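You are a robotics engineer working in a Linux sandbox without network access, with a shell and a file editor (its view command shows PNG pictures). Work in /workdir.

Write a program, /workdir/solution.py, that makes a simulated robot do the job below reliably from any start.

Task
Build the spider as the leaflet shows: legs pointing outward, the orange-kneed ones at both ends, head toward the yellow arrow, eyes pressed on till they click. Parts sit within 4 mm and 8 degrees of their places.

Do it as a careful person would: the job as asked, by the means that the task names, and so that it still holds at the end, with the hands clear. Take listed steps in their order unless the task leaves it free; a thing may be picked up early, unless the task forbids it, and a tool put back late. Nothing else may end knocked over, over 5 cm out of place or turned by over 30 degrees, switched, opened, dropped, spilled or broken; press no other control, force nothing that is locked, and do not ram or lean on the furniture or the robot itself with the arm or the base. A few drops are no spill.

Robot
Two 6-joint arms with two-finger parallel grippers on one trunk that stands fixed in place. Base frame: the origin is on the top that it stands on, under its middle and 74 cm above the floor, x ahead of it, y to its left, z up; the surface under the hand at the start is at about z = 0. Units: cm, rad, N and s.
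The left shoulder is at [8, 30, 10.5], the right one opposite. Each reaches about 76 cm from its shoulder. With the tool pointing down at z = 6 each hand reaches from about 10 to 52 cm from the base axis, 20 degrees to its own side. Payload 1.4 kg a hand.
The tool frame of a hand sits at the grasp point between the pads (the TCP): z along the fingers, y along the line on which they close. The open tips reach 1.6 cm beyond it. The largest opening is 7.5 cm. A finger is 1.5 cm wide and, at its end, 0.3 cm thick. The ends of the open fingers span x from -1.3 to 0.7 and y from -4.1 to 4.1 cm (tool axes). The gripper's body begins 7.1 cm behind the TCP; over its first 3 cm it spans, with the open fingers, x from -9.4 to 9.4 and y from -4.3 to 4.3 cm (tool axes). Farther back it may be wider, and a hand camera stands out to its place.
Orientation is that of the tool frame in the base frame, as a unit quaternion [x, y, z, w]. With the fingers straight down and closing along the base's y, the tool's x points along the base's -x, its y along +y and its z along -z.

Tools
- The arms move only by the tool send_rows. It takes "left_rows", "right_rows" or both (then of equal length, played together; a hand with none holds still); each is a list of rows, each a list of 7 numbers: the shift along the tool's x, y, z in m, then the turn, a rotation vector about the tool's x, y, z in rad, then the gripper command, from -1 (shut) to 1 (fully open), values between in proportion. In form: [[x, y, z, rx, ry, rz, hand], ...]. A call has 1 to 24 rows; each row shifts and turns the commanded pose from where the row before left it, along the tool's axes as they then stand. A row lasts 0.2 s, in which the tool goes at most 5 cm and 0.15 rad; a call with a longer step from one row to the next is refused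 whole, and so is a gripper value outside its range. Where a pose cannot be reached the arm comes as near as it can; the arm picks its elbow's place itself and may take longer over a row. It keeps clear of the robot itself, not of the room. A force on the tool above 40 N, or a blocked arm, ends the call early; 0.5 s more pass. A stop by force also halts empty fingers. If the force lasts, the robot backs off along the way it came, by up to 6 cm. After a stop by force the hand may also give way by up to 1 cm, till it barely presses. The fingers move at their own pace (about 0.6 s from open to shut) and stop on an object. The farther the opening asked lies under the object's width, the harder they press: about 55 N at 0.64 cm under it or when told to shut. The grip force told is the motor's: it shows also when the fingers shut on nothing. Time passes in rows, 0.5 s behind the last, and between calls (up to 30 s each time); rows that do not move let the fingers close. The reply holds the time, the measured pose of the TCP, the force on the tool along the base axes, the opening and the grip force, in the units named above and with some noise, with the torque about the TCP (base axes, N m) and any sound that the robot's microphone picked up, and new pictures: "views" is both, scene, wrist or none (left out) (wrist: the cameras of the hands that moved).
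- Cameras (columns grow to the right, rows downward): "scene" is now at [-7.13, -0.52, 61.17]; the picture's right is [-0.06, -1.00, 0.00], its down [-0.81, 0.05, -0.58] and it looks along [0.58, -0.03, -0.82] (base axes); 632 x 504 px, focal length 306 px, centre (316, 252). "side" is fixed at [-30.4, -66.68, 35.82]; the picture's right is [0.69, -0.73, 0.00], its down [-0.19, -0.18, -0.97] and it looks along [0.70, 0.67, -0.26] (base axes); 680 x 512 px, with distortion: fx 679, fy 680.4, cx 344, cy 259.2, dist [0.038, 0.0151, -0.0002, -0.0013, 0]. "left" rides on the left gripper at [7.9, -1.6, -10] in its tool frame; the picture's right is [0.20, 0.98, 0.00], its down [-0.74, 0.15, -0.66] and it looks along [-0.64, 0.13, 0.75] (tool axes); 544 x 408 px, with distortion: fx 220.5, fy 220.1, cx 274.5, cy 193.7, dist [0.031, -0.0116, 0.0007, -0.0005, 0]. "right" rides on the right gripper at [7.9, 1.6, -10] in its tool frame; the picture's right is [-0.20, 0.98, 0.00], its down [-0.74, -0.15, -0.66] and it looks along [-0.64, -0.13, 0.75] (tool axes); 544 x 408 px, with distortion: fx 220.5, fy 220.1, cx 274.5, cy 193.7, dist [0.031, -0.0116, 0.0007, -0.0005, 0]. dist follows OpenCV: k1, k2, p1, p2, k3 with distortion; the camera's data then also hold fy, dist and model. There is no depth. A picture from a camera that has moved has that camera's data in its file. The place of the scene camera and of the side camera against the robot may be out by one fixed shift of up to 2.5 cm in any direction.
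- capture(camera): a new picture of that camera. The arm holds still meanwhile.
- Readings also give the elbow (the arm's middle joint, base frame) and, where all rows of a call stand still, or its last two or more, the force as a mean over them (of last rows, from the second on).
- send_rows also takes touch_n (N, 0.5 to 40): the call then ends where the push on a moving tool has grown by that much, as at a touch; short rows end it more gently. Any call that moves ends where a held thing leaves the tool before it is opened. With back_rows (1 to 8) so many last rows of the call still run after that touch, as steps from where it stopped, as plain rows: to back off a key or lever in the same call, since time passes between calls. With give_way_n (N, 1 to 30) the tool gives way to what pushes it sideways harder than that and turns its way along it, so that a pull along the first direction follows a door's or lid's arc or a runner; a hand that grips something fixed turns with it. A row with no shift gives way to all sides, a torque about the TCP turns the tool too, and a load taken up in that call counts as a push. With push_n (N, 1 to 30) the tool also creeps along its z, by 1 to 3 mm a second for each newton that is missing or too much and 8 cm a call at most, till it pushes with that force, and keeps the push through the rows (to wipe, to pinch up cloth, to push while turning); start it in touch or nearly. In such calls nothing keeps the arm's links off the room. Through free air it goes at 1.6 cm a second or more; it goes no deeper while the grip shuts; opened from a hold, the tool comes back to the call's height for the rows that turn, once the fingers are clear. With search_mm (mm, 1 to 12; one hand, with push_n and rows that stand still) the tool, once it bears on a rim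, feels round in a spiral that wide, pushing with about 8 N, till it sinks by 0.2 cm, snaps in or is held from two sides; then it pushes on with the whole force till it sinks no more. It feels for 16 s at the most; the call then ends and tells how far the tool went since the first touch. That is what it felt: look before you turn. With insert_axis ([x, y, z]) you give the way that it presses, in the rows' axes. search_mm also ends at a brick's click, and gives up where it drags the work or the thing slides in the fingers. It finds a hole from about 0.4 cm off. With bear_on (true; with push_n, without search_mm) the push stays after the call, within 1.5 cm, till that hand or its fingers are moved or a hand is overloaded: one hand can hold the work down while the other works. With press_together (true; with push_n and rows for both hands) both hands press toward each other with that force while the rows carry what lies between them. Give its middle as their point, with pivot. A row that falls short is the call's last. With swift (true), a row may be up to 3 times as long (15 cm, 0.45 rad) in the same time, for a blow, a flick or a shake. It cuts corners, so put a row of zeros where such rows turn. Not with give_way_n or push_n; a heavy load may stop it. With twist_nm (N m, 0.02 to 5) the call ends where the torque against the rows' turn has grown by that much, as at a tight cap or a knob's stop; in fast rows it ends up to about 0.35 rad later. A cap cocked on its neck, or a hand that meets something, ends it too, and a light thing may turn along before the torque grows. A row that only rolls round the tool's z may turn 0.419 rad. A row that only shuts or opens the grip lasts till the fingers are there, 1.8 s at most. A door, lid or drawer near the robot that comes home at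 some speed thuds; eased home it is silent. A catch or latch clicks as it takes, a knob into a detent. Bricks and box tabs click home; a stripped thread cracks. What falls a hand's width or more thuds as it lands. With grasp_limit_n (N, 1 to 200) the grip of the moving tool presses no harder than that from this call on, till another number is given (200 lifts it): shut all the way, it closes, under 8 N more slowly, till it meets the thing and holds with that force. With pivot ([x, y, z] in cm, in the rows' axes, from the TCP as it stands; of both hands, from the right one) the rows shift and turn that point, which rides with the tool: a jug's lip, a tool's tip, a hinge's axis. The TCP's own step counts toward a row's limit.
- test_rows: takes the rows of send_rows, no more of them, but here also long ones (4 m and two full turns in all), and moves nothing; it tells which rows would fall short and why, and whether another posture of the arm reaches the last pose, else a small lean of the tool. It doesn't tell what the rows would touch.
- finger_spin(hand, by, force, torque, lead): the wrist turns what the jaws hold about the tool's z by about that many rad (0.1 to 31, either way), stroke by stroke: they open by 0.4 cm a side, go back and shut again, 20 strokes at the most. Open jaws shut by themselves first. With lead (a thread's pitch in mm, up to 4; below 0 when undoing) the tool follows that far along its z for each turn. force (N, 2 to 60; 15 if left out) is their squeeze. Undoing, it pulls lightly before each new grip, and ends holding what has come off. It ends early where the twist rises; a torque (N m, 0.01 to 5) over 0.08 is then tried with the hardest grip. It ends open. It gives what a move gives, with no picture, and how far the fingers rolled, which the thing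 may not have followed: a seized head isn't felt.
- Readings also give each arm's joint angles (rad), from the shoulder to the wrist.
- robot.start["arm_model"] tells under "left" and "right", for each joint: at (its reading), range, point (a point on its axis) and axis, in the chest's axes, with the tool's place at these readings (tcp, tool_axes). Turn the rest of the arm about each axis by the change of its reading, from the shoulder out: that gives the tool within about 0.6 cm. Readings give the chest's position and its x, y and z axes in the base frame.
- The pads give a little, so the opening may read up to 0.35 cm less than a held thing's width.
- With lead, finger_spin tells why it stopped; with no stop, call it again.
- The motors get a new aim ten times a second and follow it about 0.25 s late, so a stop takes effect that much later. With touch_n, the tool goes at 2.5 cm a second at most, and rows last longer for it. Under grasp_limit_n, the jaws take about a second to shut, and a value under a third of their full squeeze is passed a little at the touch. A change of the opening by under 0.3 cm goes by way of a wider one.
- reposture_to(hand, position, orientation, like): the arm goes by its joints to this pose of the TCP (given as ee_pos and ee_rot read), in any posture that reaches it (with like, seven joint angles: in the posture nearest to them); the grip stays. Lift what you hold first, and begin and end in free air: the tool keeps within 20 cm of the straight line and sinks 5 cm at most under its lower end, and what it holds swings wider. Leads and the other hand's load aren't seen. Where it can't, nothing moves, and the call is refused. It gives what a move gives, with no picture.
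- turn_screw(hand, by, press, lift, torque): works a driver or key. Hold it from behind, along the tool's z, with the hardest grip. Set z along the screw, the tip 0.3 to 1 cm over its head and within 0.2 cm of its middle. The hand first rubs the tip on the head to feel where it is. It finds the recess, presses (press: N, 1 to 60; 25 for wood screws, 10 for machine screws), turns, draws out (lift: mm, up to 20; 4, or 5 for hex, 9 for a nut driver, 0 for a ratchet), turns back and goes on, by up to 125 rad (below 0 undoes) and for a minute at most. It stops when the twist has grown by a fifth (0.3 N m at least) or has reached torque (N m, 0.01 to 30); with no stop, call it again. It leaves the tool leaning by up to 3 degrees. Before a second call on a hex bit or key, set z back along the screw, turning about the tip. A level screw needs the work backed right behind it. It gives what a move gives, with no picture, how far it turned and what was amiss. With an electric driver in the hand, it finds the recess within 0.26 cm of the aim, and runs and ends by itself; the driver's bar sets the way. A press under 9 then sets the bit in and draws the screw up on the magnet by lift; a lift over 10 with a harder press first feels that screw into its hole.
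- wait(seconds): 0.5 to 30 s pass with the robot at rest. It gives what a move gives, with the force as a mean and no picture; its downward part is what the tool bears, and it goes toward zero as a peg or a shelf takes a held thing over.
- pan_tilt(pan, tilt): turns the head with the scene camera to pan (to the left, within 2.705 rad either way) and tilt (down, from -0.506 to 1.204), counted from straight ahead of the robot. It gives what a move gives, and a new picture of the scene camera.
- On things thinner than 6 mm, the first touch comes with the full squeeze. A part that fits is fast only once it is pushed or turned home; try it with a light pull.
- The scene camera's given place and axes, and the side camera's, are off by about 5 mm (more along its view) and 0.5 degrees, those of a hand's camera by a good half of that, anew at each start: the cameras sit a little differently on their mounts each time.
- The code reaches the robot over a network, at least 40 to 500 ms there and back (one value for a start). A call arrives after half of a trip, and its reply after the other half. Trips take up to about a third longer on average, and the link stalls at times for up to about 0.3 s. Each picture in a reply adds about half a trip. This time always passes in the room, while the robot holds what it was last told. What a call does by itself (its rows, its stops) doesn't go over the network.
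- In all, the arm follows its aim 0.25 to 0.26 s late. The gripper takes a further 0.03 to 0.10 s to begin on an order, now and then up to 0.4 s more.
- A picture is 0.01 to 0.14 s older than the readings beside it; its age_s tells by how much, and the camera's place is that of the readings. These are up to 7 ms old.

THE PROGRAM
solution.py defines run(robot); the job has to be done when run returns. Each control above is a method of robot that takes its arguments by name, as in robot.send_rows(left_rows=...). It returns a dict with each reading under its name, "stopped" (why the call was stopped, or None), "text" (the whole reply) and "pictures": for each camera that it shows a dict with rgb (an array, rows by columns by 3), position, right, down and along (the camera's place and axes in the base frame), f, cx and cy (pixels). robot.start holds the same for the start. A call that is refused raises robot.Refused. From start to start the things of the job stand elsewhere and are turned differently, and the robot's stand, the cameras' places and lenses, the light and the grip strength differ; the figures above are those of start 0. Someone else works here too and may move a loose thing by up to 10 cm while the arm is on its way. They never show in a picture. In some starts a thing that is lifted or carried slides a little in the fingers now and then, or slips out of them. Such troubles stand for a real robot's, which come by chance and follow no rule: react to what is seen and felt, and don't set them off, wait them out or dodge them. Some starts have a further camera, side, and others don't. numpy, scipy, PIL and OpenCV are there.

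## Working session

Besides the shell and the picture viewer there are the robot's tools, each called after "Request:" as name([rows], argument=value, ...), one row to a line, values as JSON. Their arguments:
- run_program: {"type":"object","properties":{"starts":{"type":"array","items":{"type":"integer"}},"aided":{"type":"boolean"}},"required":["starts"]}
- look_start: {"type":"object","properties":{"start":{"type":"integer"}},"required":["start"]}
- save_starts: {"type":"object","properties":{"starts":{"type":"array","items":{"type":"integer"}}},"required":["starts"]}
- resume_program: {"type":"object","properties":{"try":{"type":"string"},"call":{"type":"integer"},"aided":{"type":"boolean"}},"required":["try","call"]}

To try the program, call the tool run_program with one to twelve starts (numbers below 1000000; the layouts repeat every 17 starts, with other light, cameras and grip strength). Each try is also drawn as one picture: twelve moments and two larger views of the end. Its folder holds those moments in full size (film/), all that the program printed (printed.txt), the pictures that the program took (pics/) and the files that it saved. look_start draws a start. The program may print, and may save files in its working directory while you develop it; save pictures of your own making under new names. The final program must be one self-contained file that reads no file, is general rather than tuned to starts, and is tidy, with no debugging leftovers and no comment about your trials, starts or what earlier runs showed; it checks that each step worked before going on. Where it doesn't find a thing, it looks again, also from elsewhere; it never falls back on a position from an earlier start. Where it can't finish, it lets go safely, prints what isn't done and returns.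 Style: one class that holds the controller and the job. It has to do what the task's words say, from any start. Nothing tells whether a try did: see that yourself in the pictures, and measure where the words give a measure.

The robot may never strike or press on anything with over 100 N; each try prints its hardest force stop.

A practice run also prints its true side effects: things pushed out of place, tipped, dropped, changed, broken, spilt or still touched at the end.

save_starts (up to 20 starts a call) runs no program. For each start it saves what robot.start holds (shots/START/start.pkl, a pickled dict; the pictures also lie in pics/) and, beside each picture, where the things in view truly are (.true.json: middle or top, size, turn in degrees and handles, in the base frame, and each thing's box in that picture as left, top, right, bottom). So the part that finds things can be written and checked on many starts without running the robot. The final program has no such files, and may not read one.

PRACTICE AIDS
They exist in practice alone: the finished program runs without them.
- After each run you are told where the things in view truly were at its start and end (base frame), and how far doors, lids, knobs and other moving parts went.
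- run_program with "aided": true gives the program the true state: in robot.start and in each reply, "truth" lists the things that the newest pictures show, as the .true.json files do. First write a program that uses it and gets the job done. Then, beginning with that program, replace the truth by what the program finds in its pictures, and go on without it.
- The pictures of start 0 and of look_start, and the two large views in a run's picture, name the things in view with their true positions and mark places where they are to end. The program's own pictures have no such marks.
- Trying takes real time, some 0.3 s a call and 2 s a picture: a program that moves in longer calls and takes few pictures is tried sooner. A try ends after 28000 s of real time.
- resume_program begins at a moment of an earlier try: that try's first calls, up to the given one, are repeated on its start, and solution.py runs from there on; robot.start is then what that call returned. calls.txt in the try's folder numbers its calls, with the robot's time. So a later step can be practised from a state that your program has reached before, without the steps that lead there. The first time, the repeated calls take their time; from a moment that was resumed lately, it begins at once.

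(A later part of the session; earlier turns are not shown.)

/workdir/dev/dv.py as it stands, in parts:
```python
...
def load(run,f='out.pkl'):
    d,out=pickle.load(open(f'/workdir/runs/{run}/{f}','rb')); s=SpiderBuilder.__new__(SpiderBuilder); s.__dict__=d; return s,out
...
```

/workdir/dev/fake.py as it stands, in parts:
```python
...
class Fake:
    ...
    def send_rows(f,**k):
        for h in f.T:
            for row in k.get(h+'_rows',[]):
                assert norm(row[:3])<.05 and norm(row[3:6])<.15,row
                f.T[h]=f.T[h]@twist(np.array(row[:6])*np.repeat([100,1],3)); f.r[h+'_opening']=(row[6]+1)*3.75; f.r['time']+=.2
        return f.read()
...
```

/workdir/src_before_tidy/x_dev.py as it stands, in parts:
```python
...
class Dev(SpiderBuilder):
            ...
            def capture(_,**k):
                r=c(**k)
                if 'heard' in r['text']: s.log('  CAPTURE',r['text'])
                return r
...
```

Request:
run_program(starts=[5101,13211,42503,701,153022,2097,515158])

```text
start 5101: the program ran to its end; ended at 1394 s after 649 calls; force stops 0; side effects: none; picture: runs/037_start5101/film.png
truly, at the start (base frame, cm): web board middle [36.2, -2.8, 2.6], turned -90.0 degrees; long spider leg middle [36.8, -32.5, 6.1], turned -5.0 degrees; long spider leg middle [37.2, -28.3, 6.1], turned -5.0 degrees; short spider leg middle [35.2, -36.6, 5.5], turned -5.0 degrees; short spider leg middle [36.2, -24.0, 5.5], turned -5.0 degrees; short spider leg middle [37.1, 18.2, 5.5], turned -4.0 degrees; short spider leg middle [37.8, 26.6, 5.5], turned -4.0 degrees; long spider leg middle [38.8, 22.3, 6.1], turned -4.0 degrees; long spider leg middle [39.4, 30.7, 6.1], turned -4.0 degrees; spider abdomen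 middle [21.1, -37.1, 4.8], turned 65.0 degrees; spider head middle [17.4, 30.6, 3.8], turned -174.0 degrees; spider eye middle [16.6, 23.0, 2.2], turned -58.0 degrees; spider eye middle [18.9, 17.5, 2.2], turned -89.0 degrees; parts stand middle [32.4, 24.9, 2.4], turned -94.0 degrees; parts stand middle [30.5, -29.9, 2.4], turned -95.0 degrees; yellow plug middle [34.9, -46.0, 0.7], turned 176.0 degrees
truly, at the end (base frame, cm): web board middle [36.2, -2.8, 2.6], turned -90.0 degrees; long spider leg middle [44.4, 2.9, 6.5], turned 38.0 degrees; long spider leg middle [28.0, 2.9, 6.5], turned 142.0 degrees; short spider leg middle [38.8, 4.3, 5.9], turned 73.0 degrees; short spider leg middle [33.7, 4.3, 5.9], turned 107.0 degrees; short spider leg middle [38.8, -9.9, 5.9], turned -72.0 degrees; short spider leg middle [33.8, -9.9, 5.9], turned -106.0 degrees; long spider leg middle [28.1, -8.6, 6.5], turned -141.0 degrees; long spider leg middle [44.4, -8.5, 6.5], turned -38.0 degrees; spider abdomen middle [46.4, -2.8, 5.4], turned -89.0 degrees; spider head middle [28.6, -2.8, 4.5], turned -89.0 degrees; spider eye middle [29.3, -1.6, 7.3], turned -159.0 degrees; spider eye middle [29.4, -3.9, 7.3], turned -173.0 degrees; parts stand middle [30.5, -29.9, 2.4], turned -95.0 degrees; parts stand middle [32.4, 24.9, 2.4], turned -94.0 degrees; yellow plug middle [34.9, -46.0, 0.7], turned 176.0 degrees
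truly, parts that move: brown prop box lid flap turns from 90 (shut) to 0 (open) degrees: 0 at the start, 0 to 0 on the way, 0 at the end
The spider is built.

start 13211: the program ran to its end; ended at 1296 s after 609 calls; force stops 0; side effects: none; picture: runs/037_start13211/film.png
truly, at the start (base frame, cm): web board middle [39.3, -2.5, 2.6], turned -91.0 degrees; long spider leg middle [44.6, -32.0, 6.1], turned 11.0 degrees; long spider leg middle [43.8, -27.9, 6.1], turned 11.0 degrees; short spider leg middle [44.1, -36.4, 5.5], turned 11.0 degrees; short spider leg middle [41.7, -24.0, 5.5], turned 11.0 degrees; short spider leg middle [44.3, 21.7, 5.5], turned 0.0 degrees; short spider leg middle [44.3, 30.1, 5.5], turned 0.0 degrees; long spider leg middle [45.7, 25.8, 6.1], turned -1.0 degrees; long spider leg middle [45.7, 34.3, 6.1], turned 0.0 degrees; spider abdomen middle [31.1, -43.6, 3.6], turned 1.0 degrees; spider head middle [23.8, 37.2, 2.6], turned -64.0 degrees; spider eye middle [21.2, 19.3, 1.0], turned -26.0 degrees; spider eye middle [24.9, 20.6, 2.2], turned 141.0 degrees; parts stand middle [39.1, 28.0, 2.4], turned -90.0 degrees; parts stand middle [37.8, -31.2, 2.4], turned -79.0 degrees; yellow plug middle [37.1, -49.7, 0.7], turned -173.0 degrees
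truly, at the end (base frame, cm): web board middle [39.3, -2.5, 2.6], turned -91.0 degrees; long spider leg middle [31.2, 3.3, 6.5], turned 141.0 degrees; long spider leg middle [47.6, 3.0, 6.5], turned 37.0 degrees; short spider leg middle [37.0, 4.7, 5.9], turned 105.0 degrees; short spider leg middle [42.1, 4.5, 5.9], turned 72.0 degrees; short spider leg middle [41.8, -9.6, 5.9], turned -74.0 degrees; short spider leg middle [36.7, -9.6, 5.9], turned -107.0 degrees; long spider leg middle [31.0, -8.0, 6.5], turned -143.0 degrees; long spider leg middle [47.4, -8.4, 6.5], turned -40.0 degrees; spider abdomen middle [49.5, -2.7, 5.4], turned -91.0 degrees; spider head middle [31.7, -2.4, 4.5], turned -92.0 degrees; spider eye middle [32.5, -1.2, 7.3], turned -154.0 degrees; spider eye middle [32.4, -3.5, 7.3], turned 135.0 degrees; parts stand middle [37.8, -31.2, 2.4], turned -79.0 degrees; parts stand middle [39.1, 28.0, 2.4], turned -90.0 degrees; green plug middle [26.5, -48.0, 0.7], turned 176.0 degrees
truly, parts that move: brown prop box lid flap turns from 90 (shut) to 0 (open) degrees: 0 at the start, 0 to 0 on the way, 0 at the end
The spider is built.

start 42503: the program ran to its end; ended at 3792 s after 1332 calls; force stops 0; side effects: none; picture: runs/037_start42503/film.png
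truly, at the start (base frame, cm): web board middle [33.8, -0.5, 2.6], turned -93.0 degrees; long spider leg middle [42.9, -31.4, 6.1], turned -6.0 degrees; long spider leg middle [43.4, -27.2, 6.1], turned -6.0 degrees; short spider leg middle [41.2, -35.4, 5.5], turned -6.0 degrees; short spider leg middle [42.5, -22.9, 5.5], turned -6.0 degrees; short spider leg middle [37.7, 22.1, 5.5], turned 2.0 degrees; short spider leg middle [37.3, 30.5, 5.5], turned 2.0 degrees; long spider leg middle [38.9, 26.3, 6.1], turned 2.0 degrees; long spider leg middle [38.5, 34.7, 6.1], turned 2.0 degrees; spider abdomen middle [29.1, -31.2, 4.8], turned 16.0 degrees; spider head middle [12.4, 33.4, 2.0], turned -121.0 degrees; spider eye middle [23.8, 22.0, 2.2], turned -115.0 degrees; spider eye middle [27.1, 16.2, 0.8], turned 114.0 degrees; parts stand middle [36.6, -28.6, 2.4], turned -96.0 degrees; parts stand middle [32.2, 28.1, 2.4], turned -88.0 degrees; yellow plug middle [34.9, -46.0, 0.7], turned 176.0 degrees
truly, at the end (base frame, cm): web board middle [33.9, -0.5, 2.6], turned -92.0 degrees; long spider leg middle [42.2, 5.0, 6.5], turned 37.0 degrees; long spider leg middle [26.0, 5.5, 6.5], turned 140.0 degrees; short spider leg middle [36.8, 6.5, 5.9], turned 70.0 degrees; short spider leg middle [31.7, 6.7, 5.9], turned 104.0 degrees; short spider leg middle [31.1, -7.5, 5.9], turned -109.0 degrees; short spider leg middle [36.2, -7.7, 5.9], turned -75.0 degrees; long spider leg middle [41.9, -6.4, 6.5], turned -39.0 degrees; long spider leg middle [25.5, -5.9, 6.5], turned -144.0 degrees; spider abdomen middle [44.1, -1.0, 5.4], turned -92.0 degrees; spider head middle [26.3, -0.2, 4.5], turned -92.0 degrees; spider eye middle [27.0, -1.4, 7.3], turned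 -150.0 degrees; spider eye middle [53.1, 15.8, 0.8], turned -58.0 degrees; parts stand middle [32.2, 28.1, 2.4], turned -88.0 degrees; parts stand middle [36.6, -28.6, 2.4], turned -96.0 degrees; yellow plug middle [34.9, -46.0, 0.7], turned 176.0 degrees
truly, parts that move: brown prop box lid flap turns from 90 (shut) to 0 (open) degrees: 0 at the start, 0 to 0 on the way, 0 at the end; brown prop box right lid wing turns from 90 (shut) to 0 (open) degrees: 0 at the start, 0 to 0 on the way, 0 at the end; brown prop box lid turns from 90 (shut) to 0 (open) degrees: 0 at the start, 0 to 0 on the way, 0 at the end; brown prop box left lid wing turns from 90 (shut) to 0 (open) degrees: 0 at the start, 0 to 0 on the way, 0 at the end
the head had to be pushed out of a corner
the head had to be pushed out of a corner
the eye has escaped the fingers
Geometric sequence cannot include zero
the eye lies where no hand can get at it
the eye lies where no hand can get at it
the eye lies where no hand can get at it
the eye lies where no hand can get at it
the eye lies where no hand can get at it
the eye lies where no hand can get at it
the eye lies where no hand can get at it
the eye lies where no hand can get at it
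the eye lies where no hand can get at it
the eye lies where no hand can get at it
the eye lies where no hand can get at it
the eye lies where no hand can get at it
the eye lies where no hand can get at it
the eye lies where no hand can get at it
the eye lies where no hand can get at it
the eye lies where no hand can get at it
the eye lies where no hand can get at it
the eye lies where no hand can get at it
the eye lies where no hand can get at it
the eye lies where no hand can get at it
the eye lies where no hand can get at it
the eye lies where no hand can get at it
the eye can't be put in its place
Not put in place: eye

start 701: the program ran to its end; ended at 1869 s after 828 calls; force stops 0; side effects: none; picture: runs/037_start701/film.png
truly, at the start (base frame, cm): web board middle [35.8, -1.7, 2.6], turned -93.0 degrees; long spider leg middle [46.1, -33.1, 6.1], turned 5.0 degrees; long spider leg middle [45.7, -28.9, 6.1], turned 5.0 degrees; short spider leg middle [45.2, -37.4, 5.5], turned 5.0 degrees; short spider leg middle [44.0, -24.8, 5.5], turned 5.0 degrees; short spider leg middle [44.3, 22.5, 5.5], turned -3.0 degrees; short spider leg middle [44.7, 30.9, 5.5], turned -3.0 degrees; long spider leg middle [45.8, 26.6, 6.1], turned -3.0 degrees; long spider leg middle [46.2, 35.0, 6.1], turned -3.0 degrees; spider abdomen middle [24.0, -36.9, 4.8], turned 124.0 degrees; spider head middle [28.9, 37.6, 3.8], turned 56.0 degrees; spider eye middle [28.7, 19.7, 1.0], turned -118.0 degrees; spider eye middle [36.2, 19.8, 1.0], turned -130.0 degrees; parts stand middle [39.4, 29.0, 2.4], turned -93.0 degrees; parts stand middle [39.4, -31.6, 2.4], turned -85.0 degrees; yellow plug middle [34.9, -46.0, 0.7], turned 176.0 degrees
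truly, at the end (base frame, cm): web board middle [35.8, -1.7, 2.6], turned -93.0 degrees; long spider leg middle [27.9, 4.5, 6.5], turned 139.0 degrees; long spider leg middle [44.2, 3.6, 6.5], turned 36.0 degrees; short spider leg middle [33.7, 5.6, 5.9], turned 103.0 degrees; short spider leg middle [38.8, 5.2, 5.9], turned 69.0 degrees; short spider leg middle [32.9, -8.7, 5.9], turned -109.0 degrees; short spider leg middle [38.0, -8.9, 5.9], turned -75.0 degrees; long spider leg middle [43.7, -7.7, 6.5], turned -40.0 degrees; long spider leg middle [27.3, -7.0, 6.5], turned -145.0 degrees; spider abdomen middle [45.9, -2.2, 5.4], turned -94.0 degrees; spider head middle [28.1, -1.3, 4.5], turned -93.0 degrees; spider eye middle [28.8, -2.5, 7.3], turned -102.0 degrees; spider eye middle [28.9, -0.2, 7.3], turned 78.0 degrees; parts stand middle [39.4, 29.0, 2.4], turned -93.0 degrees; parts stand middle [39.4, -31.6, 2.4], turned -85.0 degrees; yellow plug middle [34.9, -46.0, 0.7], turned 176.0 degrees
truly, parts that move: brown prop box lid flap turns from 90 (shut) to 0 (open) degrees: 0 at the start, 0 to 0 on the way, 0 at the end
the left arm stopped: stopped in row 11 (left hand): the held thing left the tool; the commanded pose is now the measured one
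the eye has slipped out of the fingers
Geometric sequence cannot include zero
the eye is no longer where it was
the eye is no longer where it was
The spider is built.

start 153022: the program ran to its end; ended at 1272 s after 627 calls; force stops 0; side effects: none; picture: runs/037_start153022/film.png
truly, at the start (base frame, cm): web board middle [37.5, -1.9, 2.6], turned -92.0 degrees; long spider leg middle [40.5, -32.4, 6.1], turned 6.0 degrees; long spider leg middle [40.1, -28.2, 6.1], turned 6.0 degrees; short spider leg middle [39.6, -36.7, 5.5], turned 6.0 degrees; short spider leg middle [38.3, -24.1, 5.5], turned 6.0 degrees; short spider leg middle [43.7, 20.3, 5.5], turned -3.0 degrees; short spider leg middle [44.1, 28.7, 5.5], turned -3.0 degrees; long spider leg middle [45.3, 24.4, 6.1], turned -3.0 degrees; long spider leg middle [45.7, 32.8, 6.1], turned -3.0 degrees; spider abdomen middle [26.6, -37.6, 4.8], turned -67.0 degrees; spider head middle [32.9, 29.3, 3.8], turned -13.0 degrees; spider eye middle [24.0, 20.1, 2.2], turned -13.0 degrees; spider eye middle [29.7, 20.0, 2.2], turned -43.0 degrees; parts stand middle [38.8, 26.8, 2.4], turned -93.0 degrees; parts stand middle [33.8, -30.9, 2.4], turned -84.0 degrees; yellow plug middle [34.9, -46.0, 0.7], turned 176.0 degrees
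truly, at the end (base frame, cm): web board middle [37.5, -1.9, 2.6], turned -92.0 degrees; long spider leg middle [45.8, 3.7, 6.5], turned 38.0 degrees; long spider leg middle [29.6, 4.1, 6.5], turned 140.0 degrees; short spider leg middle [40.3, 5.2, 5.9], turned 71.0 degrees; short spider leg middle [35.2, 5.3, 5.9], turned 105.0 degrees; short spider leg middle [34.8, -8.9, 5.9], turned -108.0 degrees; short spider leg middle [39.9, -9.0, 5.9], turned -74.0 degrees; long spider leg middle [45.6, -7.7, 6.5], turned -39.0 degrees; long spider leg middle [29.2, -7.3, 6.5], turned -144.0 degrees; spider abdomen middle [47.7, -2.2, 5.4], turned -91.0 degrees; spider head middle [29.9, -1.6, 4.5], turned -93.0 degrees; spider eye middle [30.7, -0.5, 7.3], turned -124.0 degrees; spider eye middle [30.6, -2.8, 7.3], turned -165.0 degrees; parts stand middle [33.8, -30.9, 2.4], turned -84.0 degrees; parts stand middle [38.8, 26.8, 2.4], turned -93.0 degrees; yellow plug middle [34.9, -46.0, 0.7], turned 176.0 degrees
The spider is built.

start 2097: the program ran to its end; ended at 1338 s after 653 calls; force stops 0; side effects: none; picture: runs/037_start2097/film.png
truly, at the start (base frame, cm): web board middle [36.3, 1.8, 2.6], turned -93.0 degrees; long spider leg middle [36.6, -28.7, 6.1], turned 6.0 degrees; long spider leg middle [36.2, -24.6, 6.1], turned 6.0 degrees; short spider leg middle [35.8, -33.1, 5.5], turned 6.0 degrees; short spider leg middle [34.4, -20.5, 5.5], turned 6.0 degrees; short spider leg middle [41.9, 22.6, 5.5], turned -3.0 degrees; short spider leg middle [42.4, 30.9, 5.5], turned -3.0 degrees; long spider leg middle [43.5, 26.7, 6.1], turned -3.0 degrees; long spider leg middle [44.0, 35.1, 6.1], turned -3.0 degrees; spider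 abdomen middle [20.7, -21.8, 4.8], turned -113.0 degrees; spider head middle [18.7, 34.8, 2.6], turned 130.0 degrees; spider eye middle [26.1, 28.3, 2.2], turned -57.0 degrees; spider eye middle [27.7, 23.6, 2.2], turned 86.0 degrees; parts stand middle [37.0, 29.2, 2.4], turned -93.0 degrees; parts stand middle [29.9, -27.3, 2.4], turned -84.0 degrees; yellow plug middle [34.9, -46.0, 0.7], turned 176.0 degrees
truly, at the end (base frame, cm): web board middle [36.3, 1.8, 2.6], turned -93.0 degrees; long spider leg middle [44.7, 7.1, 6.5], turned 35.0 degrees; long spider leg middle [28.4, 7.9, 6.5], turned 138.0 degrees; short spider leg middle [39.2, 8.7, 5.9], turned 70.0 degrees; short spider leg middle [34.1, 9.0, 5.9], turned 104.0 degrees; short spider leg middle [38.5, -5.4, 5.9], turned -76.0 degrees; short spider leg middle [33.4, -5.2, 5.9], turned -109.0 degrees; long spider leg middle [27.8, -3.5, 6.5], turned -144.0 degrees; long spider leg middle [44.1, -4.3, 6.5], turned -41.0 degrees; spider abdomen middle [46.4, 1.3, 5.4], turned -92.0 degrees; spider head middle [28.6, 2.2, 4.5], turned -93.0 degrees; spider eye middle [29.4, 3.3, 7.3], turned 157.0 degrees; spider eye middle [29.3, 1.0, 7.3], turned -24.0 degrees; parts stand middle [29.9, -27.3, 2.4], turned -84.0 degrees; parts stand middle [37.0, 29.2, 2.4], turned -93.0 degrees; yellow plug middle [34.9, -46.0, 0.7], turned 176.0 degrees
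truly, parts that move: brown prop box lid flap turns from 90 (shut) to 0 (open) degrees: 0 at the start, 0 to 0 on the way, 0 at the end
The spider is built.

start 515158: the program ran to its end; ended at 1771 s after 732 calls; force stops 0; side effects: none; picture: runs/037_start515158/film.png
truly, at the start (base frame, cm): web board middle [38.2, -1.2, 2.6], turned -89.0 degrees; long spider leg middle [46.0, -30.8, 6.1], turned 8.0 degrees; long spider leg middle [45.4, -26.6, 6.1], turned 8.0 degrees; short spider leg middle [45.2, -35.1, 5.5], turned 8.0 degrees; short spider leg middle [43.5, -22.6, 5.5], turned 8.0 degrees; short spider leg middle [42.5, 21.9, 5.5], turned 0.0 degrees; short spider leg middle [42.5, 30.3, 5.5], turned 0.0 degrees; long spider leg middle [43.8, 26.1, 6.1], turned 0.0 degrees; long spider leg middle [43.8, 34.5, 6.1], turned 0.0 degrees; spider abdomen middle [26.0, -35.7, 4.8], turned -94.0 degrees; spider head middle [26.2, 43.1, 2.1], turned -96.0 degrees; spider eye middle [28.3, 17.1, 1.0], turned -54.0 degrees; spider eye middle [41.8, 17.5, 1.0], turned -169.0 degrees; parts stand middle [37.3, 28.2, 2.4], turned -90.0 degrees; parts stand middle [39.2, -29.6, 2.4], turned -82.0 degrees; yellow plug middle [34.9, -46.0, 0.7], turned 176.0 degrees
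truly, at the end (base frame, cm): web board middle [38.2, -1.2, 2.6], turned -89.0 degrees; long spider leg middle [29.8, 4.3, 6.5], turned 144.0 degrees; long spider leg middle [46.2, 4.7, 6.5], turned 40.0 degrees; short spider leg middle [35.4, 5.8, 5.9], turned 108.0 degrees; short spider leg middle [40.6, 5.9, 5.9], turned 74.0 degrees; short spider leg middle [40.8, -8.2, 5.9], turned -72.0 degrees; short spider leg middle [35.8, -8.3, 5.9], turned -106.0 degrees; long spider leg middle [30.1, -7.0, 6.5], turned -141.0 degrees; long spider leg middle [46.5, -6.6, 6.5], turned -36.0 degrees; spider abdomen middle [48.3, -0.9, 5.4], turned -89.0 degrees; spider head middle [30.5, -1.4, 4.5], turned -88.0 degrees; spider eye middle [31.2, -0.2, 7.3], turned -10.0 degrees; spider eye middle [31.3, -2.5, 7.3], turned 103.0 degrees; parts stand middle [37.3, 28.2, 2.4], turned -90.0 degrees; parts stand middle [39.2, -29.6, 2.4], turned -82.0 degrees; yellow plug middle [34.9, -46.0, 0.7], turned 176.0 degrees
truly, parts that move: brown prop box lid flap turns from 90 (shut) to 0 (open) degrees: 0 at the start, 0 to 0 on the way, 0 at the end; brown prop box lid turns from 90 (shut) to 0 (open) degrees: 0 at the start, 0 to 0 on the way, 0 at the end
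The spider is built.
```

```bash
cd /workdir && ls runs/037_start42503/film; ls runs/037_start42503/pics | wc -l; ls runs/037_start42503/pics | head -8;  ls runs/037_start42503/pics | tail -4; ls runs/037_start701/pics | wc -l; cat src/x_res0.py; cat dev/lg.sh; grep -h -B6 -A3 'escaped' runs/0[23]*/log.txt | cut -c1-150 | head -60
```

```text
00_0s.png
01_338s.png
02_853s.png
03_1166s.png
04_1399s.png
05_1593s.png
06_1881s.png
07_2264s.png
08_2599s.png
09_2969s.png
10_3542s.png
11_3792s.png
1044
000_left.json
000_left.png
000_right.json
000_right.png
000_scene.json
000_scene.png
000_side.json
000_side.png
996_left.json
996_left.png
998_left.json
998_left.png
656
class Unp(pickle.Unpickler):
    def persistent_load(s,n): return SHAPES[n]
def resume(robot,run,n):
    d,out=Unp(open(f'/workdir/runs/{run}/dump/{n:03d}.pkl','rb')).load(); s=Dev.__new__(Dev); s.__dict__=d; s.clutter=s.clutter.astype(float); s.robot=robot; s.troubles=(RuntimeError,robot.Refused); return s
def crop(s,v,c,r,n=260):
    z=np.array(c)-v.pose[:3,3]; d=norm(z); z/=d; a=unit(np.cross(z,[0,0,1.])); b=np.cross(z,a)
    g=np.linspace(-r,r,n); X=np.array(c)+g[None,:,None]*a+g[:,None,None]*b
    uv=s.project(v,X).astype('f4'); im=cv2.remap(v.rgb,uv[...,0],uv[...,1],cv2.INTER_CUBIC)
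    return (255*(im/255.)**.6).astype('u1')
FILM=[]
def snap(s,c,r,arms=None):
    keep=[(a.slack,a.read) for a in s.arms]
    FILM.append(np.vstack([crop(s,s.look(a),c,r) for a in arms or s.arms])); F=FILM+[FILM[0]*0]*(-len(FILM)%5)
    cv2.imwrite('strip.png',np.vstack([np.hstack(F[i:i+5]) for i in range(0,len(F),5)])[...,::-1])
    for a,k in zip(s.arms,keep): a.slack,a.read=k
def grasp_of(s,arm,part):
    g=inverse(part.pose)@s.aimed(arm)@shift(z=BACK); return part.shape.grasps[norm(untwist(inverse(g)@part.shape.grasps)*np.repeat([1,5],3),axis=1).argmin()]
#!/bin/bash
# lg.sh runglob : troubles and non-leg moves
for f in /workdir/runs/$1/log.txt; do echo "== $(echo $f | cut -d/ -f4) moves $(grep -c MOVE $f) hover $(grep -c hover $f) sunk $(grep -c sunk $f) $(tail -1 $f)"; grep -E "MOVE (abd|head|eye)|MOVE.*False|TROUBLE|SHOVE|TEXT|CAPTURE|Error" $f | grep -v "stops so far" | tr -s ' ' | sed 's/\[ /[/g; s/\(\.[0-9]\)[0-9]/\1/g; s/MOVE //; s/cost //' | cut -c1-${2:-130}; done
2088 MOVE eye left cost 70.2 w1.6 [24.55 24.03  3.12] tilt 164 > [31.16 47.36  0.94] tool 54>32 False
2127      #71 locate eye 0.67 [0.1] [-0.13  0.1  -0.03 -3.23 -2.53  1.84]
2134    at grasp [-0.13  0.25 -0.35]
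2137    at grasp [-0.14  0.31 -0.31]
2141    at grasp [-0.1   0.19 -0.28]
2146    grip 0.0 1.62
2150 TROUBLE the eye has escaped the fingers
2150      #72 trouble
2178      #73 survey
2178      identify eye 6 0.90 [23.9 20.5  2.1] tilt 101
--
1188 MOVE head left cost 14.1 w3.8 [21.68 28.88  3.06] tilt 0 > [28.72  1.36  3.65] tool 22>22 True
1197      #47 locate head 0.72 [0.1] [ 0.11  0.04 -0.03  0.23  0.32  0.05]
1202    at grasp [ 0.02 -0.26 -0.05]
1206    at grasp [-0.11 -0.13 -0.04]
1209    at grasp [-0.1   0.05 -0.04]
1210    grip 0.0 3.8
1214 TROUBLE the head has escaped the fingers
1214      #48 trouble
1238      #49 survey
1238      identify head 6 0.69 [19.2 20.3  2.3] tilt 81
--
1251    at grasp [-0.21 -0.07 -0.25]
1255   TEXT stops so far: 1, the hardest at 40 N
1256   TEXT stops so far: 1, the hardest at 40 N
1256    grip 0.0 1.62
1257   TEXT stops so far: 1, the hardest at 40 N
1260   TEXT stops so far: 1, the hardest at 40 N
1260 TROUBLE the eye has escaped the fingers
1260      #49 trouble
1268   TEXT stops so far: 1, the hardest at 40 N
1271   TEXT stops so far: 1, the hardest at 40 N
--
2964 MOVE long leg right cost 78.1 w1.2 [41.77 -3.09  2.25] tilt 95 > [27.44 -5.18  2.52] tool 23>14 False
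3002      #136 locate long leg 0.54 [0.1] [ 0.12 -0.05 -0.01 -0.22 -0.38  0.03]
3008    at grasp [-0.42 -0.03 -0.84]
3012    at grasp [-0.41 -0.07 -0.8 ]
3015    at grasp [-0.44 -0.06 -0.76]
3020    grip 0.0 1.2
3024 TROUBLE the long leg has escaped the fingers
3024      #137 trouble
3064      #138 survey
3064      identify long leg 6 0.67 [ 44.1 -12.    3.1] tilt 80
--
3217 MOVE long leg left cost 10.2 w1.2 [42.41 -6.66  3.3 ] tilt 80 > [41.24 -2.97  5.2 ] tool 47>49 True
3226      #151 locate long leg 0.58 [0.1] [-0.1   0.09 -0.03 -0.45  0.25 -0.27]
3232    at grasp [-0.26  0.   -0.7 ]
3236    at grasp [-0.31  0.13 -0.68]
3240    at grasp [-0.17  0.24 -0.66]
3245    grip 0.0 1.2
3250 TROUBLE the long leg has escaped the fingers
3250      #152 trouble
3279      #153 survey
3279      identify long leg 6 0.27 [ 45.  -11.1   2.6] tilt 116
```

View /workdir/runs/037_start42503/film.png

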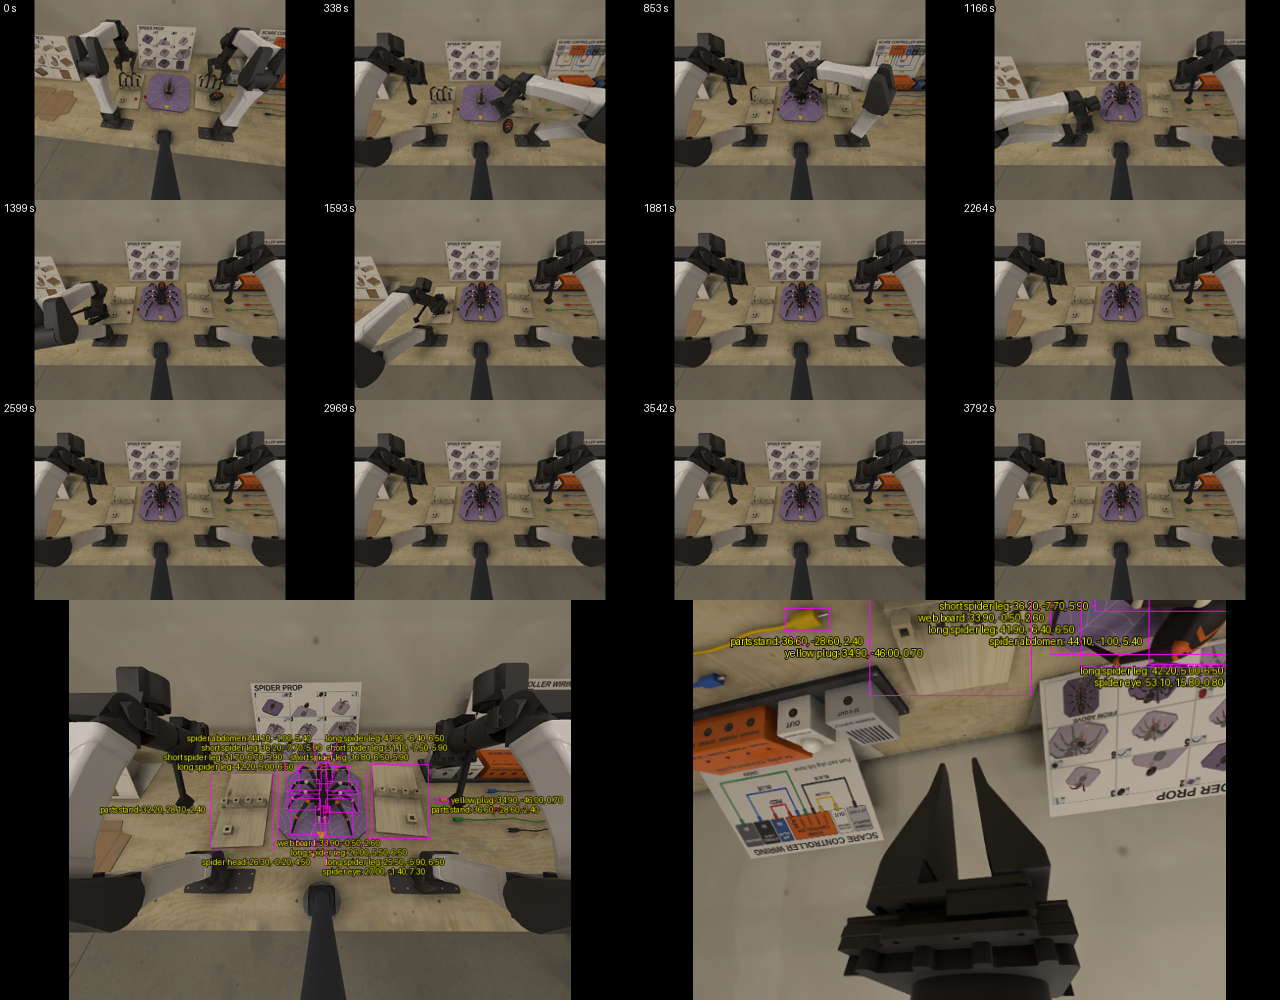

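```bash
cd /workdir/runs/037_start42503 && awk '$2>1500 && $2<1800 {printf "%s:%s:%s ", $1,$2,substr($4,1,1)}' calls.txt; echo; ls pics | grep png | sort -n | awk -F_ '$1>660 && $1<790' | tr '\n' ' '; grep -h -A8 'MOVE eye.*tilt \(8\|9\|10\)[0-9]' ../02[4-9]*/log.txt ../03*/log.txt | grep -E 'MOVE|grasp|grip' | cut -c1-130
```

```text
651:1501.8:s 652:1501.9:c 653:1505.3:s 654:1505.3:c 655:1508.8:s 656:1508.8:c 657:1512.3:s 658:1512.3:c 659:1514.4:s 660:1517.4:s 661:1517.5:c 662:1519.5:s 663:1522.4:s 664:1522.5:c 665:1526.1:s 666:1527.3:s 667:1530.0:s 668:1530.1:c 669:1530.2:c 670:1532.7:s 671:1532.7:c 672:1532.9:c 673:1538.5:s 674:1542.7:s 675:1542.8:c 676:1548.3:s 677:1549.3:s 678:1549.3:c 679:1554.8:s 680:1556.2:s 681:1556.3:c 682:1563.7:s 683:1567.4:s 684:1567.5:c 685:1572.5:s 686:1572.6:c 687:1576.5:s 688:1576.6:c 689:1581.5:s 690:1583.0:s 691:1588.4:s 692:1590.0:s 693:1593.4:s 694:1593.4:c 695:1593.6:c 696:1598.8:s 697:1602.2:s 698:1603.4:s 699:1605.6:s 700:1611.1:s 701:1613.2:s 702:1616.1:s 703:1616.1:c 704:1616.3:c 705:1616.4:c 706:1621.5:s 707:1621.5:c 708:1625.0:s 709:1625.1:c 710:1628.5:s 711:1628.6:c 712:1630.6:s 713:1633.6:s 714:1633.6:c 715:1635.1:s 716:1638.0:s 717:1638.2:c 718:1641.9:s 719:1643.4:s 720:1646.2:s 721:1646.3:c 722:1646.4:c 723:1649.4:s 724:1649.4:c 725:1649.6:c 726:1653.7:s 727:1684.7:s 728:1687.1:s 729:1690.5:s 730:1690.5:c 731:1690.7:c 732:1696.2:s 733:1699.8:s 734:1703.5:s 735:1707.1:s 736:1708.5:s 737:1709.7:s 738:1712.4:s 739:1712.5:c 740:1714.8:s 741:1714.8:c 742:1718.1:s 743:1718.2:c 744:1722.4:s 745:1722.5:c 746:1726.0:s 747:1726.0:c 748:1728.3:s 749:1728.4:c 750:1732.8:s 751:1737.2:s 752:1737.3:c 753:1737.7:c 754:1742.2:s 755:1744.5:s 756:1744.5:c 757:1747.8:s 758:1747.8:c 759:1753.4:s 760:1756.7:s 761:1756.8:c 762:1760.7:s 763:1760.8:c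 764:1763.2:s 765:1763.3:c 766:1768.8:s 767:1770.0:s 768:1770.0:c 769:1773.1:s 770:1773.1:c 771:1778.2:s 772:1781.8:s 773:1781.8:c 774:1783.9:s 775:1783.9:c 776:1789.4:s 777:1793.2:s 778:1793.3:c 779:1798.8:s 
662_scene.png 663_scene.png 665_left.png 668_left.png 671_left.png 676_scene.png 677_left.png 686_scene.png 687_left.png 688_right.png 690_left.png 692_left.png 694_left.png 696_left.png 699_left.png 702_left.png 706_left.png 707_right.png 709_scene.png 710_scene.png 713_left.png 716_left.png 719_left.png 722_left.png 724_left.png 726_left.png 732_scene.png 733_left.png 741_scene.png 742_left.png 743_right.png 745_left.png 747_left.png 749_left.png 752_left.png 755_left.png 759_left.png 760_right.png 762_scene.png 763_scene.png 768_scene.png 769_left.png 777_scene.png 779_left.png 781_left.png 783_left.png 785_left.png 787_left.png 1114 MOVE eye right cost 104.2 w1.6 [20.1  21.54  1.03] tilt 100 > [ 42.58 -26.68   3.12] tool 51>29 False
1159    at grasp [-0.13 -0.17 -0.39]
1162    at grasp [-0.18 -0.25 -0.37]
1166    at grasp [-0.14 -0.14 -0.36]
1170    grip 1.56 1.62
2338 MOVE eye left cost 96.1 w1.6 [26.71 20.75  2.18] tilt 99 > [30.62 23.94  3.12] tool 51>32 False
2381    at grasp [0.12 0.26 0.01]
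2385    at grasp [-0.07  0.1  -0.05]
2386    grip 1.53 1.62
1536 MOVE eye left cost 128.3 w1.6 [22.31 15.15  0.99] tilt 100 > [24.09  5.56  3.52] tool 42>39 False
1580    at grasp [ 0.33 -0.4  -0.21]
1584    at grasp [ 0.31 -0.46 -0.1 ]
1587    at grasp [ 0.29 -0.46 -0.09]
1592    grip 1.55 1.62
2422 MOVE eye right cost 118.6 w1.6 [20.6  20.38  2.2 ] tilt 100 > [ 29.42 -23.8    3.12] tool 44>36 False
2472    at grasp [-0.13  0.   -0.45]
2476    at grasp [-0.19 -0.19 -0.41]
2479    at grasp [-0.07 -0.32 -0.41]
2484    grip 1.58 1.62
1902 MOVE eye right cost 87.9 w1.6 [29.17 17.05  0.98] tilt 100 > [ 32.62 -42.14   1.9 ] tool 30>50 False
1951    at grasp [-0.54 -0.04 -0.9 ]
1955    at grasp [-0.43 -0.09 -0.86]
1959    at grasp [-0.33 -0.09 -0.79]
1964    grip 1.59 1.62
3282 MOVE eye right cost 97.3 w1.6 [15.98  3.4   1.01] tilt 102 > [25.97 -7.03  3.5 ] tool 48>33 False
3329    at grasp [-0.28  0.07 -0.2 ]
3332    at grasp [-0.   -0.05 -0.11]
3334    grip 1.54 1.62
3491 MOVE eye right cost 29.6 w1.6 [21.57 -4.05  1.03] tilt 100 > [31.67 -0.46  6.31] tool 43>59 True
3519 MOVE eye right cost 37.5 w1.6 [21.62 -4.06  1.07] tilt 100 > [31.67 -0.46  6.31] tool 43>59 True
3540    at grasp [ 0.25  0.22 -0.26]
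3543    at grasp [ 0.2   0.19 -0.24]
1149 MOVE eye right cost 92.8 w1.6 [20.12 21.59  1.05] tilt 101 > [ 42.58 -26.71   3.1 ] tool 50>30 False
1198 MOVE eye right cost 106.8 w1.6 [20.15 21.56  1.11] tilt 101 > [ 28.09 -28.47   3.1 ] tool 50>30 False
1245    at grasp [-0.21 -0.18 -0.23]
1248    at grasp [ 0.05 -0.21 -0.3 ]
1426 MOVE eye left cost 87.8 w1.6 [19.97 19.42  1.02] tilt 101 > [31.01 20.7   3.1 ] tool 30>50 False
1471    at grasp [ 0.03  0.32 -0.18]
1474    at grasp [-0.01  0.28 -0.17]
4389 MOVE eye left cost 103.8 w1.6 [15.94 17.71  1.13] tilt 101 > [21.74 -4.14  3.5 ] tool 27>54 False
4434    at grasp [-0.24  0.39 -0.07]
4437    at grasp [-0.08  0.15 -0.07]
4441    at grasp [ 0.02  0.02 -0.06]
4442    grip 1.55 1.62
1228 MOVE eye left cost 38.9 w1.6 [26.21 19.6   1.02] tilt 101 > [24.   25.98  2.21] tool 4>5 False
1273    at grasp [-0.01 -0.04 -0.11]
1274    grip 1.58 1.62
1305 MOVE eye left cost 37.0 w1.6 [23.97 25.9   2.28] tilt 101 > [31.19 -0.05  6.31] tool 37>66 True
1328    at grasp [-0.18 -0.14 -0.37]
1331    at grasp [-0.16 -0.11 -0.34]
1335    at grasp [-0.15 -0.12 -0.33]
1339    grip 1.53 1.62
1534 MOVE eye left cost 38.5 w1.6 [20.02 21.62  1.07] tilt 100 > [24.22 11.48  1.94] tool 29>52 False
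1555    at grasp [ 0.07 -0.23 -0.23]
1559    at grasp [ 0.05 -0.08 -0.23]
1562    at grasp [-0.02 -0.12 -0.2 ]
1567    grip 1.54 1.62
1571 MOVE eye right cost 33.2 w1.6 [14.96 13.03  1.  ] tilt 99 > [31.75 -0.42  6.31] tool 41>59 True
1594    at grasp [ 0.15 -0.06 -0.32]
1598    at grasp [-0.03 -0.08 -0.17]
1601    at grasp [-0.07 -0.06 -0.15]
1606    grip 1.6 1.62
1940 MOVE eye left cost 61.9 w1.6 [27.5  15.82  1.01] tilt 100 > [19.66 48.88  1.01] tool 15>16 False
1985    at grasp [-0.05 -0.24 -0.21]
1988    at grasp [ 0.07 -0.17 -0.06]
1992    at grasp [ 0.08 -0.15 -0.04]
1997    grip 1.54 1.62
2044 MOVE eye left cost 25.5 w1.6 [19.47 48.67  1.38] tilt 100 > [28.25  0.94  6.32] tool 32>67 True
2069    at grasp [ 0.14 -0.2  -0.13]
2072    at grasp [ 0.02 -0.01 -0.02]
2074    grip 1.54 1.62
1495 MOVE eye left cost 38.9 w1.6 [26.28 19.45  1.02] tilt 102 > [24.   25.84  2.21] tool 3>5 False
1539    at grasp [-0.45  0.19  0.1 ]
1542    at grasp [-0.07 -0.09  0.15]
1546    at grasp [-0.08  0.06  0.02]
1547    grip 1.53 1.62
1595 MOVE eye left cost 32.0 w1.6 [24.54 25.8   2.33] tilt 101 > [31.28 -0.18  6.31] tool 37>67 True
1620    at grasp [-0.57 -0.04 -0.26]
1624    at grasp [-0.41  0.01 -0.24]
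1627    at grasp [-0.28  0.02 -0.25]
1632    grip 1.57 1.62
```

```bash
cd /workdir/runs/037_start42503/pics && python - <<'E'
import cv2,numpy as np,json
ims=[]
for n in ('733_left','742_left'):
    im=cv2.imread(n+'.png'); im=(255*(im/255.)**.7).astype('u1'); ims.append(cv2.resize(im[60:400,100:450],None,fx=1.8,fy=1.8,interpolation=cv2.INTER_CUBIC)); j=json.load(open(n+'.json')); print({k:np.round(j[k],2).tolist() for k in ('position','along','right') if k in j})
cv2.imwrite('/workdir/tmp/a.png',np.hstack(ims))
E
```

```text
{'position': [14.01, 33.41, 12.54], 'along': [0.61, -0.69, -0.39], 'right': [0.7, 0.7, -0.15]}
{'position': [25.89, 11.87, 18.74], 'along': [0.1, -0.92, -0.37], 'right': [0.97, 0.17, -0.17]}
```

View /workdir/tmp/a.png

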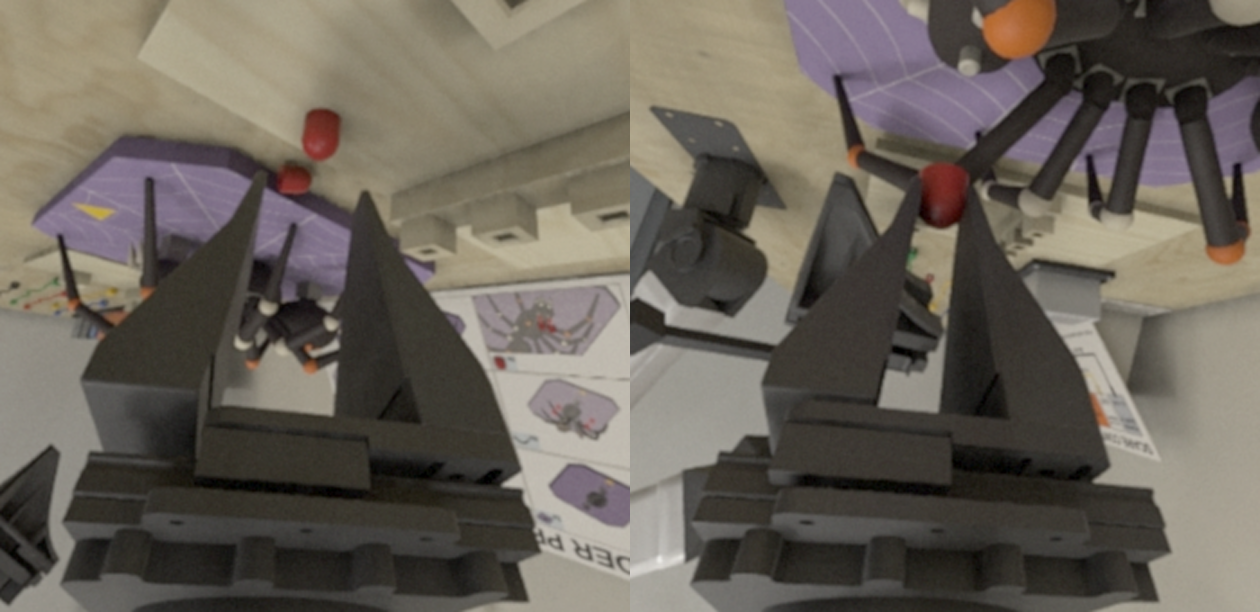

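```bash
cd /workdir/runs/037_start42503 && awk '$2>1730 && $2<1900 {printf "%s:%s:%s ", $1,$2,substr($4,1,1)}' calls.txt; echo; ls pics | grep png | sort -n | awk -F_ '$1>755 && $1<840' | tr '\n' ' '; cat pics/769_left.json | head -c 900; cd pics;  python - <<'E'
import cv2,numpy as np,json
ims=[]
for n in ('769_left','768_scene','777_scene'):
    im=cv2.imread(n+'.png'); im=(255*(im/255.)**.7).astype('u1'); c=im[60:400,100:440] if 'left' in n else im[130:330,170:370]; ims.append(cv2.resize(c,(520,520),interpolation=cv2.INTER_CUBIC)); j=json.load(open(n+'.json')); print({k:np.round(j[k],2).tolist() for k in ('position','along','right') if k in j})
cv2.imwrite('/workdir/tmp/a.png',np.hstack(ims))
E
```

```text
750:1732.8:s 751:1737.2:s 752:1737.3:c 753:1737.7:c 754:1742.2:s 755:1744.5:s 756:1744.5:c 757:1747.8:s 758:1747.8:c 759:1753.4:s 760:1756.7:s 761:1756.8:c 762:1760.7:s 763:1760.8:c 764:1763.2:s 765:1763.3:c 766:1768.8:s 767:1770.0:s 768:1770.0:c 769:1773.1:s 770:1773.1:c 771:1778.2:s 772:1781.8:s 773:1781.8:c 774:1783.9:s 775:1783.9:c 776:1789.4:s 777:1793.2:s 778:1793.3:c 779:1798.8:s 780:1800.2:s 781:1800.2:c 782:1803.5:s 783:1803.6:c 784:1806.3:s 785:1806.4:c 786:1812.0:s 787:1812.0:c 788:1815.8:s 789:1815.8:c 790:1822.7:s 791:1827.5:s 792:1827.5:c 793:1833.1:s 794:1835.5:s 795:1835.6:c 796:1841.3:s 797:1844.9:s 798:1844.9:c 799:1851.0:s 800:1881.1:c 801:1884.8:s 802:1884.9:c 803:1887.1:s 804:1887.2:c 805:1889.7:s 806:1889.8:c 807:1892.5:s 808:1892.5:c 809:1897.0:s 810:1897.1:c 811:1899.3:s 
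759_left.png 760_right.png 762_scene.png 763_scene.png 768_scene.png 769_left.png 777_scene.png 779_left.png 781_left.png 783_left.png 785_left.png 787_left.png 790_right.png 791_scene.png 794_left.png 796_left.png 799_left.png 801_left.png 803_left.png 806_left.png 808_left.png 811_right.png 813_right.png 816_right.png 819_right.png 821_right.png 823_right.png 825_right.png 827_right.png 830_left.png 834_left.png 837_left.png 839_scene.png {"position": [18.46, 13.45, 16.28], "right": [-0.6713, 0.7107, -0.2103], "down": [0.4544, 0.6189, 0.6407], "along": [0.5855, 0.3345, -0.7384], "f": 220.5, "cx": 274.5, "cy": 193.7, "fy": 220.1, "dist": [0.031, -0.0116, 0.0007, -0.0005, 0], "model": "radial", "age_s": 0.017}{'position': [18.46, 13.45, 16.28], 'along': [0.59, 0.33, -0.74], 'right': [-0.67, 0.71, -0.21]}
{'position': [-7.06, 0.01, 61.22], 'along': [0.58, 0.0, -0.81], 'right': [0.0, -1.0, 0.0]}
{'position': [-7.06, 0.01, 61.22], 'along': [0.58, 0.0, -0.81], 'right': [0.0, -1.0, 0.0]}
```

View /workdir/tmp/a.png

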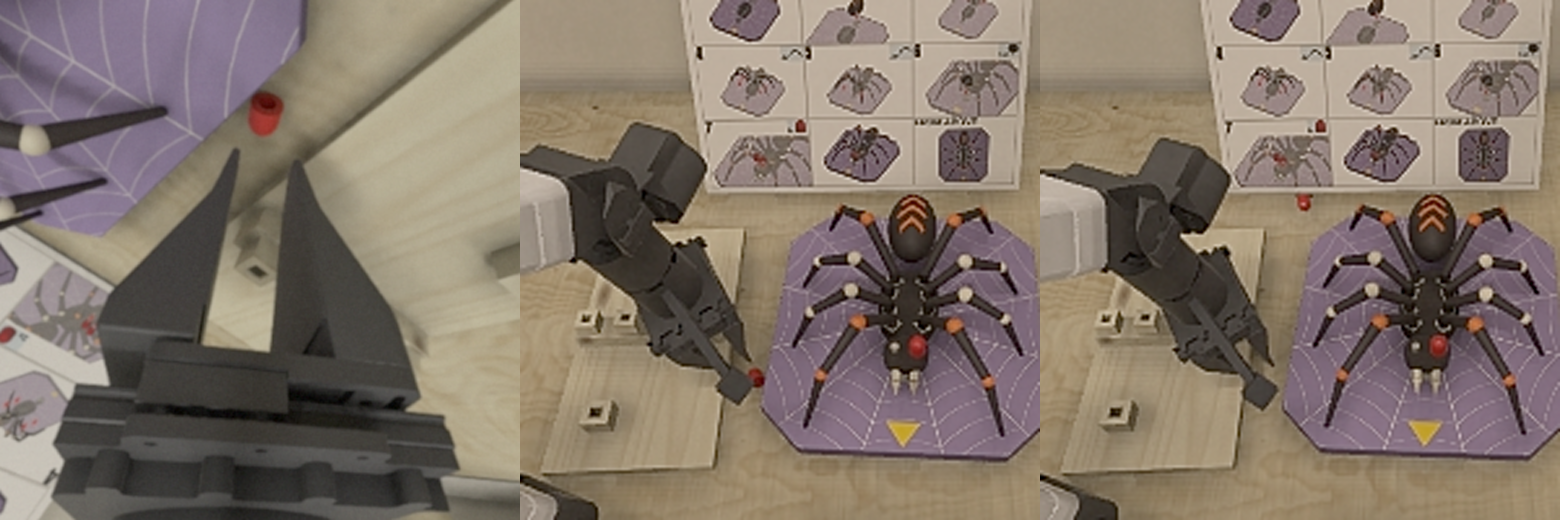

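```bash
cd /workdir && cat > solution.py <<'E'
import cv2,numpy as np
def run(robot):
    F=[]
    def snap(tag,r):
        c=robot.capture(camera='left'); im=c['pictures']['left']['rgb']; im=(255*(im/255.)**.6).astype('u1'); im=cv2.resize(im[105:225,212:332],(360,360),interpolation=cv2.INTER_CUBIC); cv2.putText(im,tag,(3,14),0,.5,(255,255,0),1); F.append(im)
        print(tag,r['left_ee_pos'],r['left_ee_rot'],r['left_opening'],r['left_grip_force'],r['left_ft_force'],[(t['centre'],t['tilt'],t['yaw']) for t in c['truth'] if 'eye' in t['name']])
    snap('at',robot.start)
    snap('3N',robot.send_rows(left_rows=[[0]*6+[-1]]*2,grasp_limit_n=3))
    snap('10N',robot.send_rows(left_rows=[[0]*6+[-1]]*2,grasp_limit_n=10))
    snap('25N',robot.send_rows(left_rows=[[0]*6+[-1]]*2,grasp_limit_n=25))
    snap('full',robot.send_rows(left_rows=[[0]*6+[-1]]*2,grasp_limit_n=200))
    cv2.imwrite('strip.png',np.hstack(F)[...,::-1])
E
```

```text
(no output)
```

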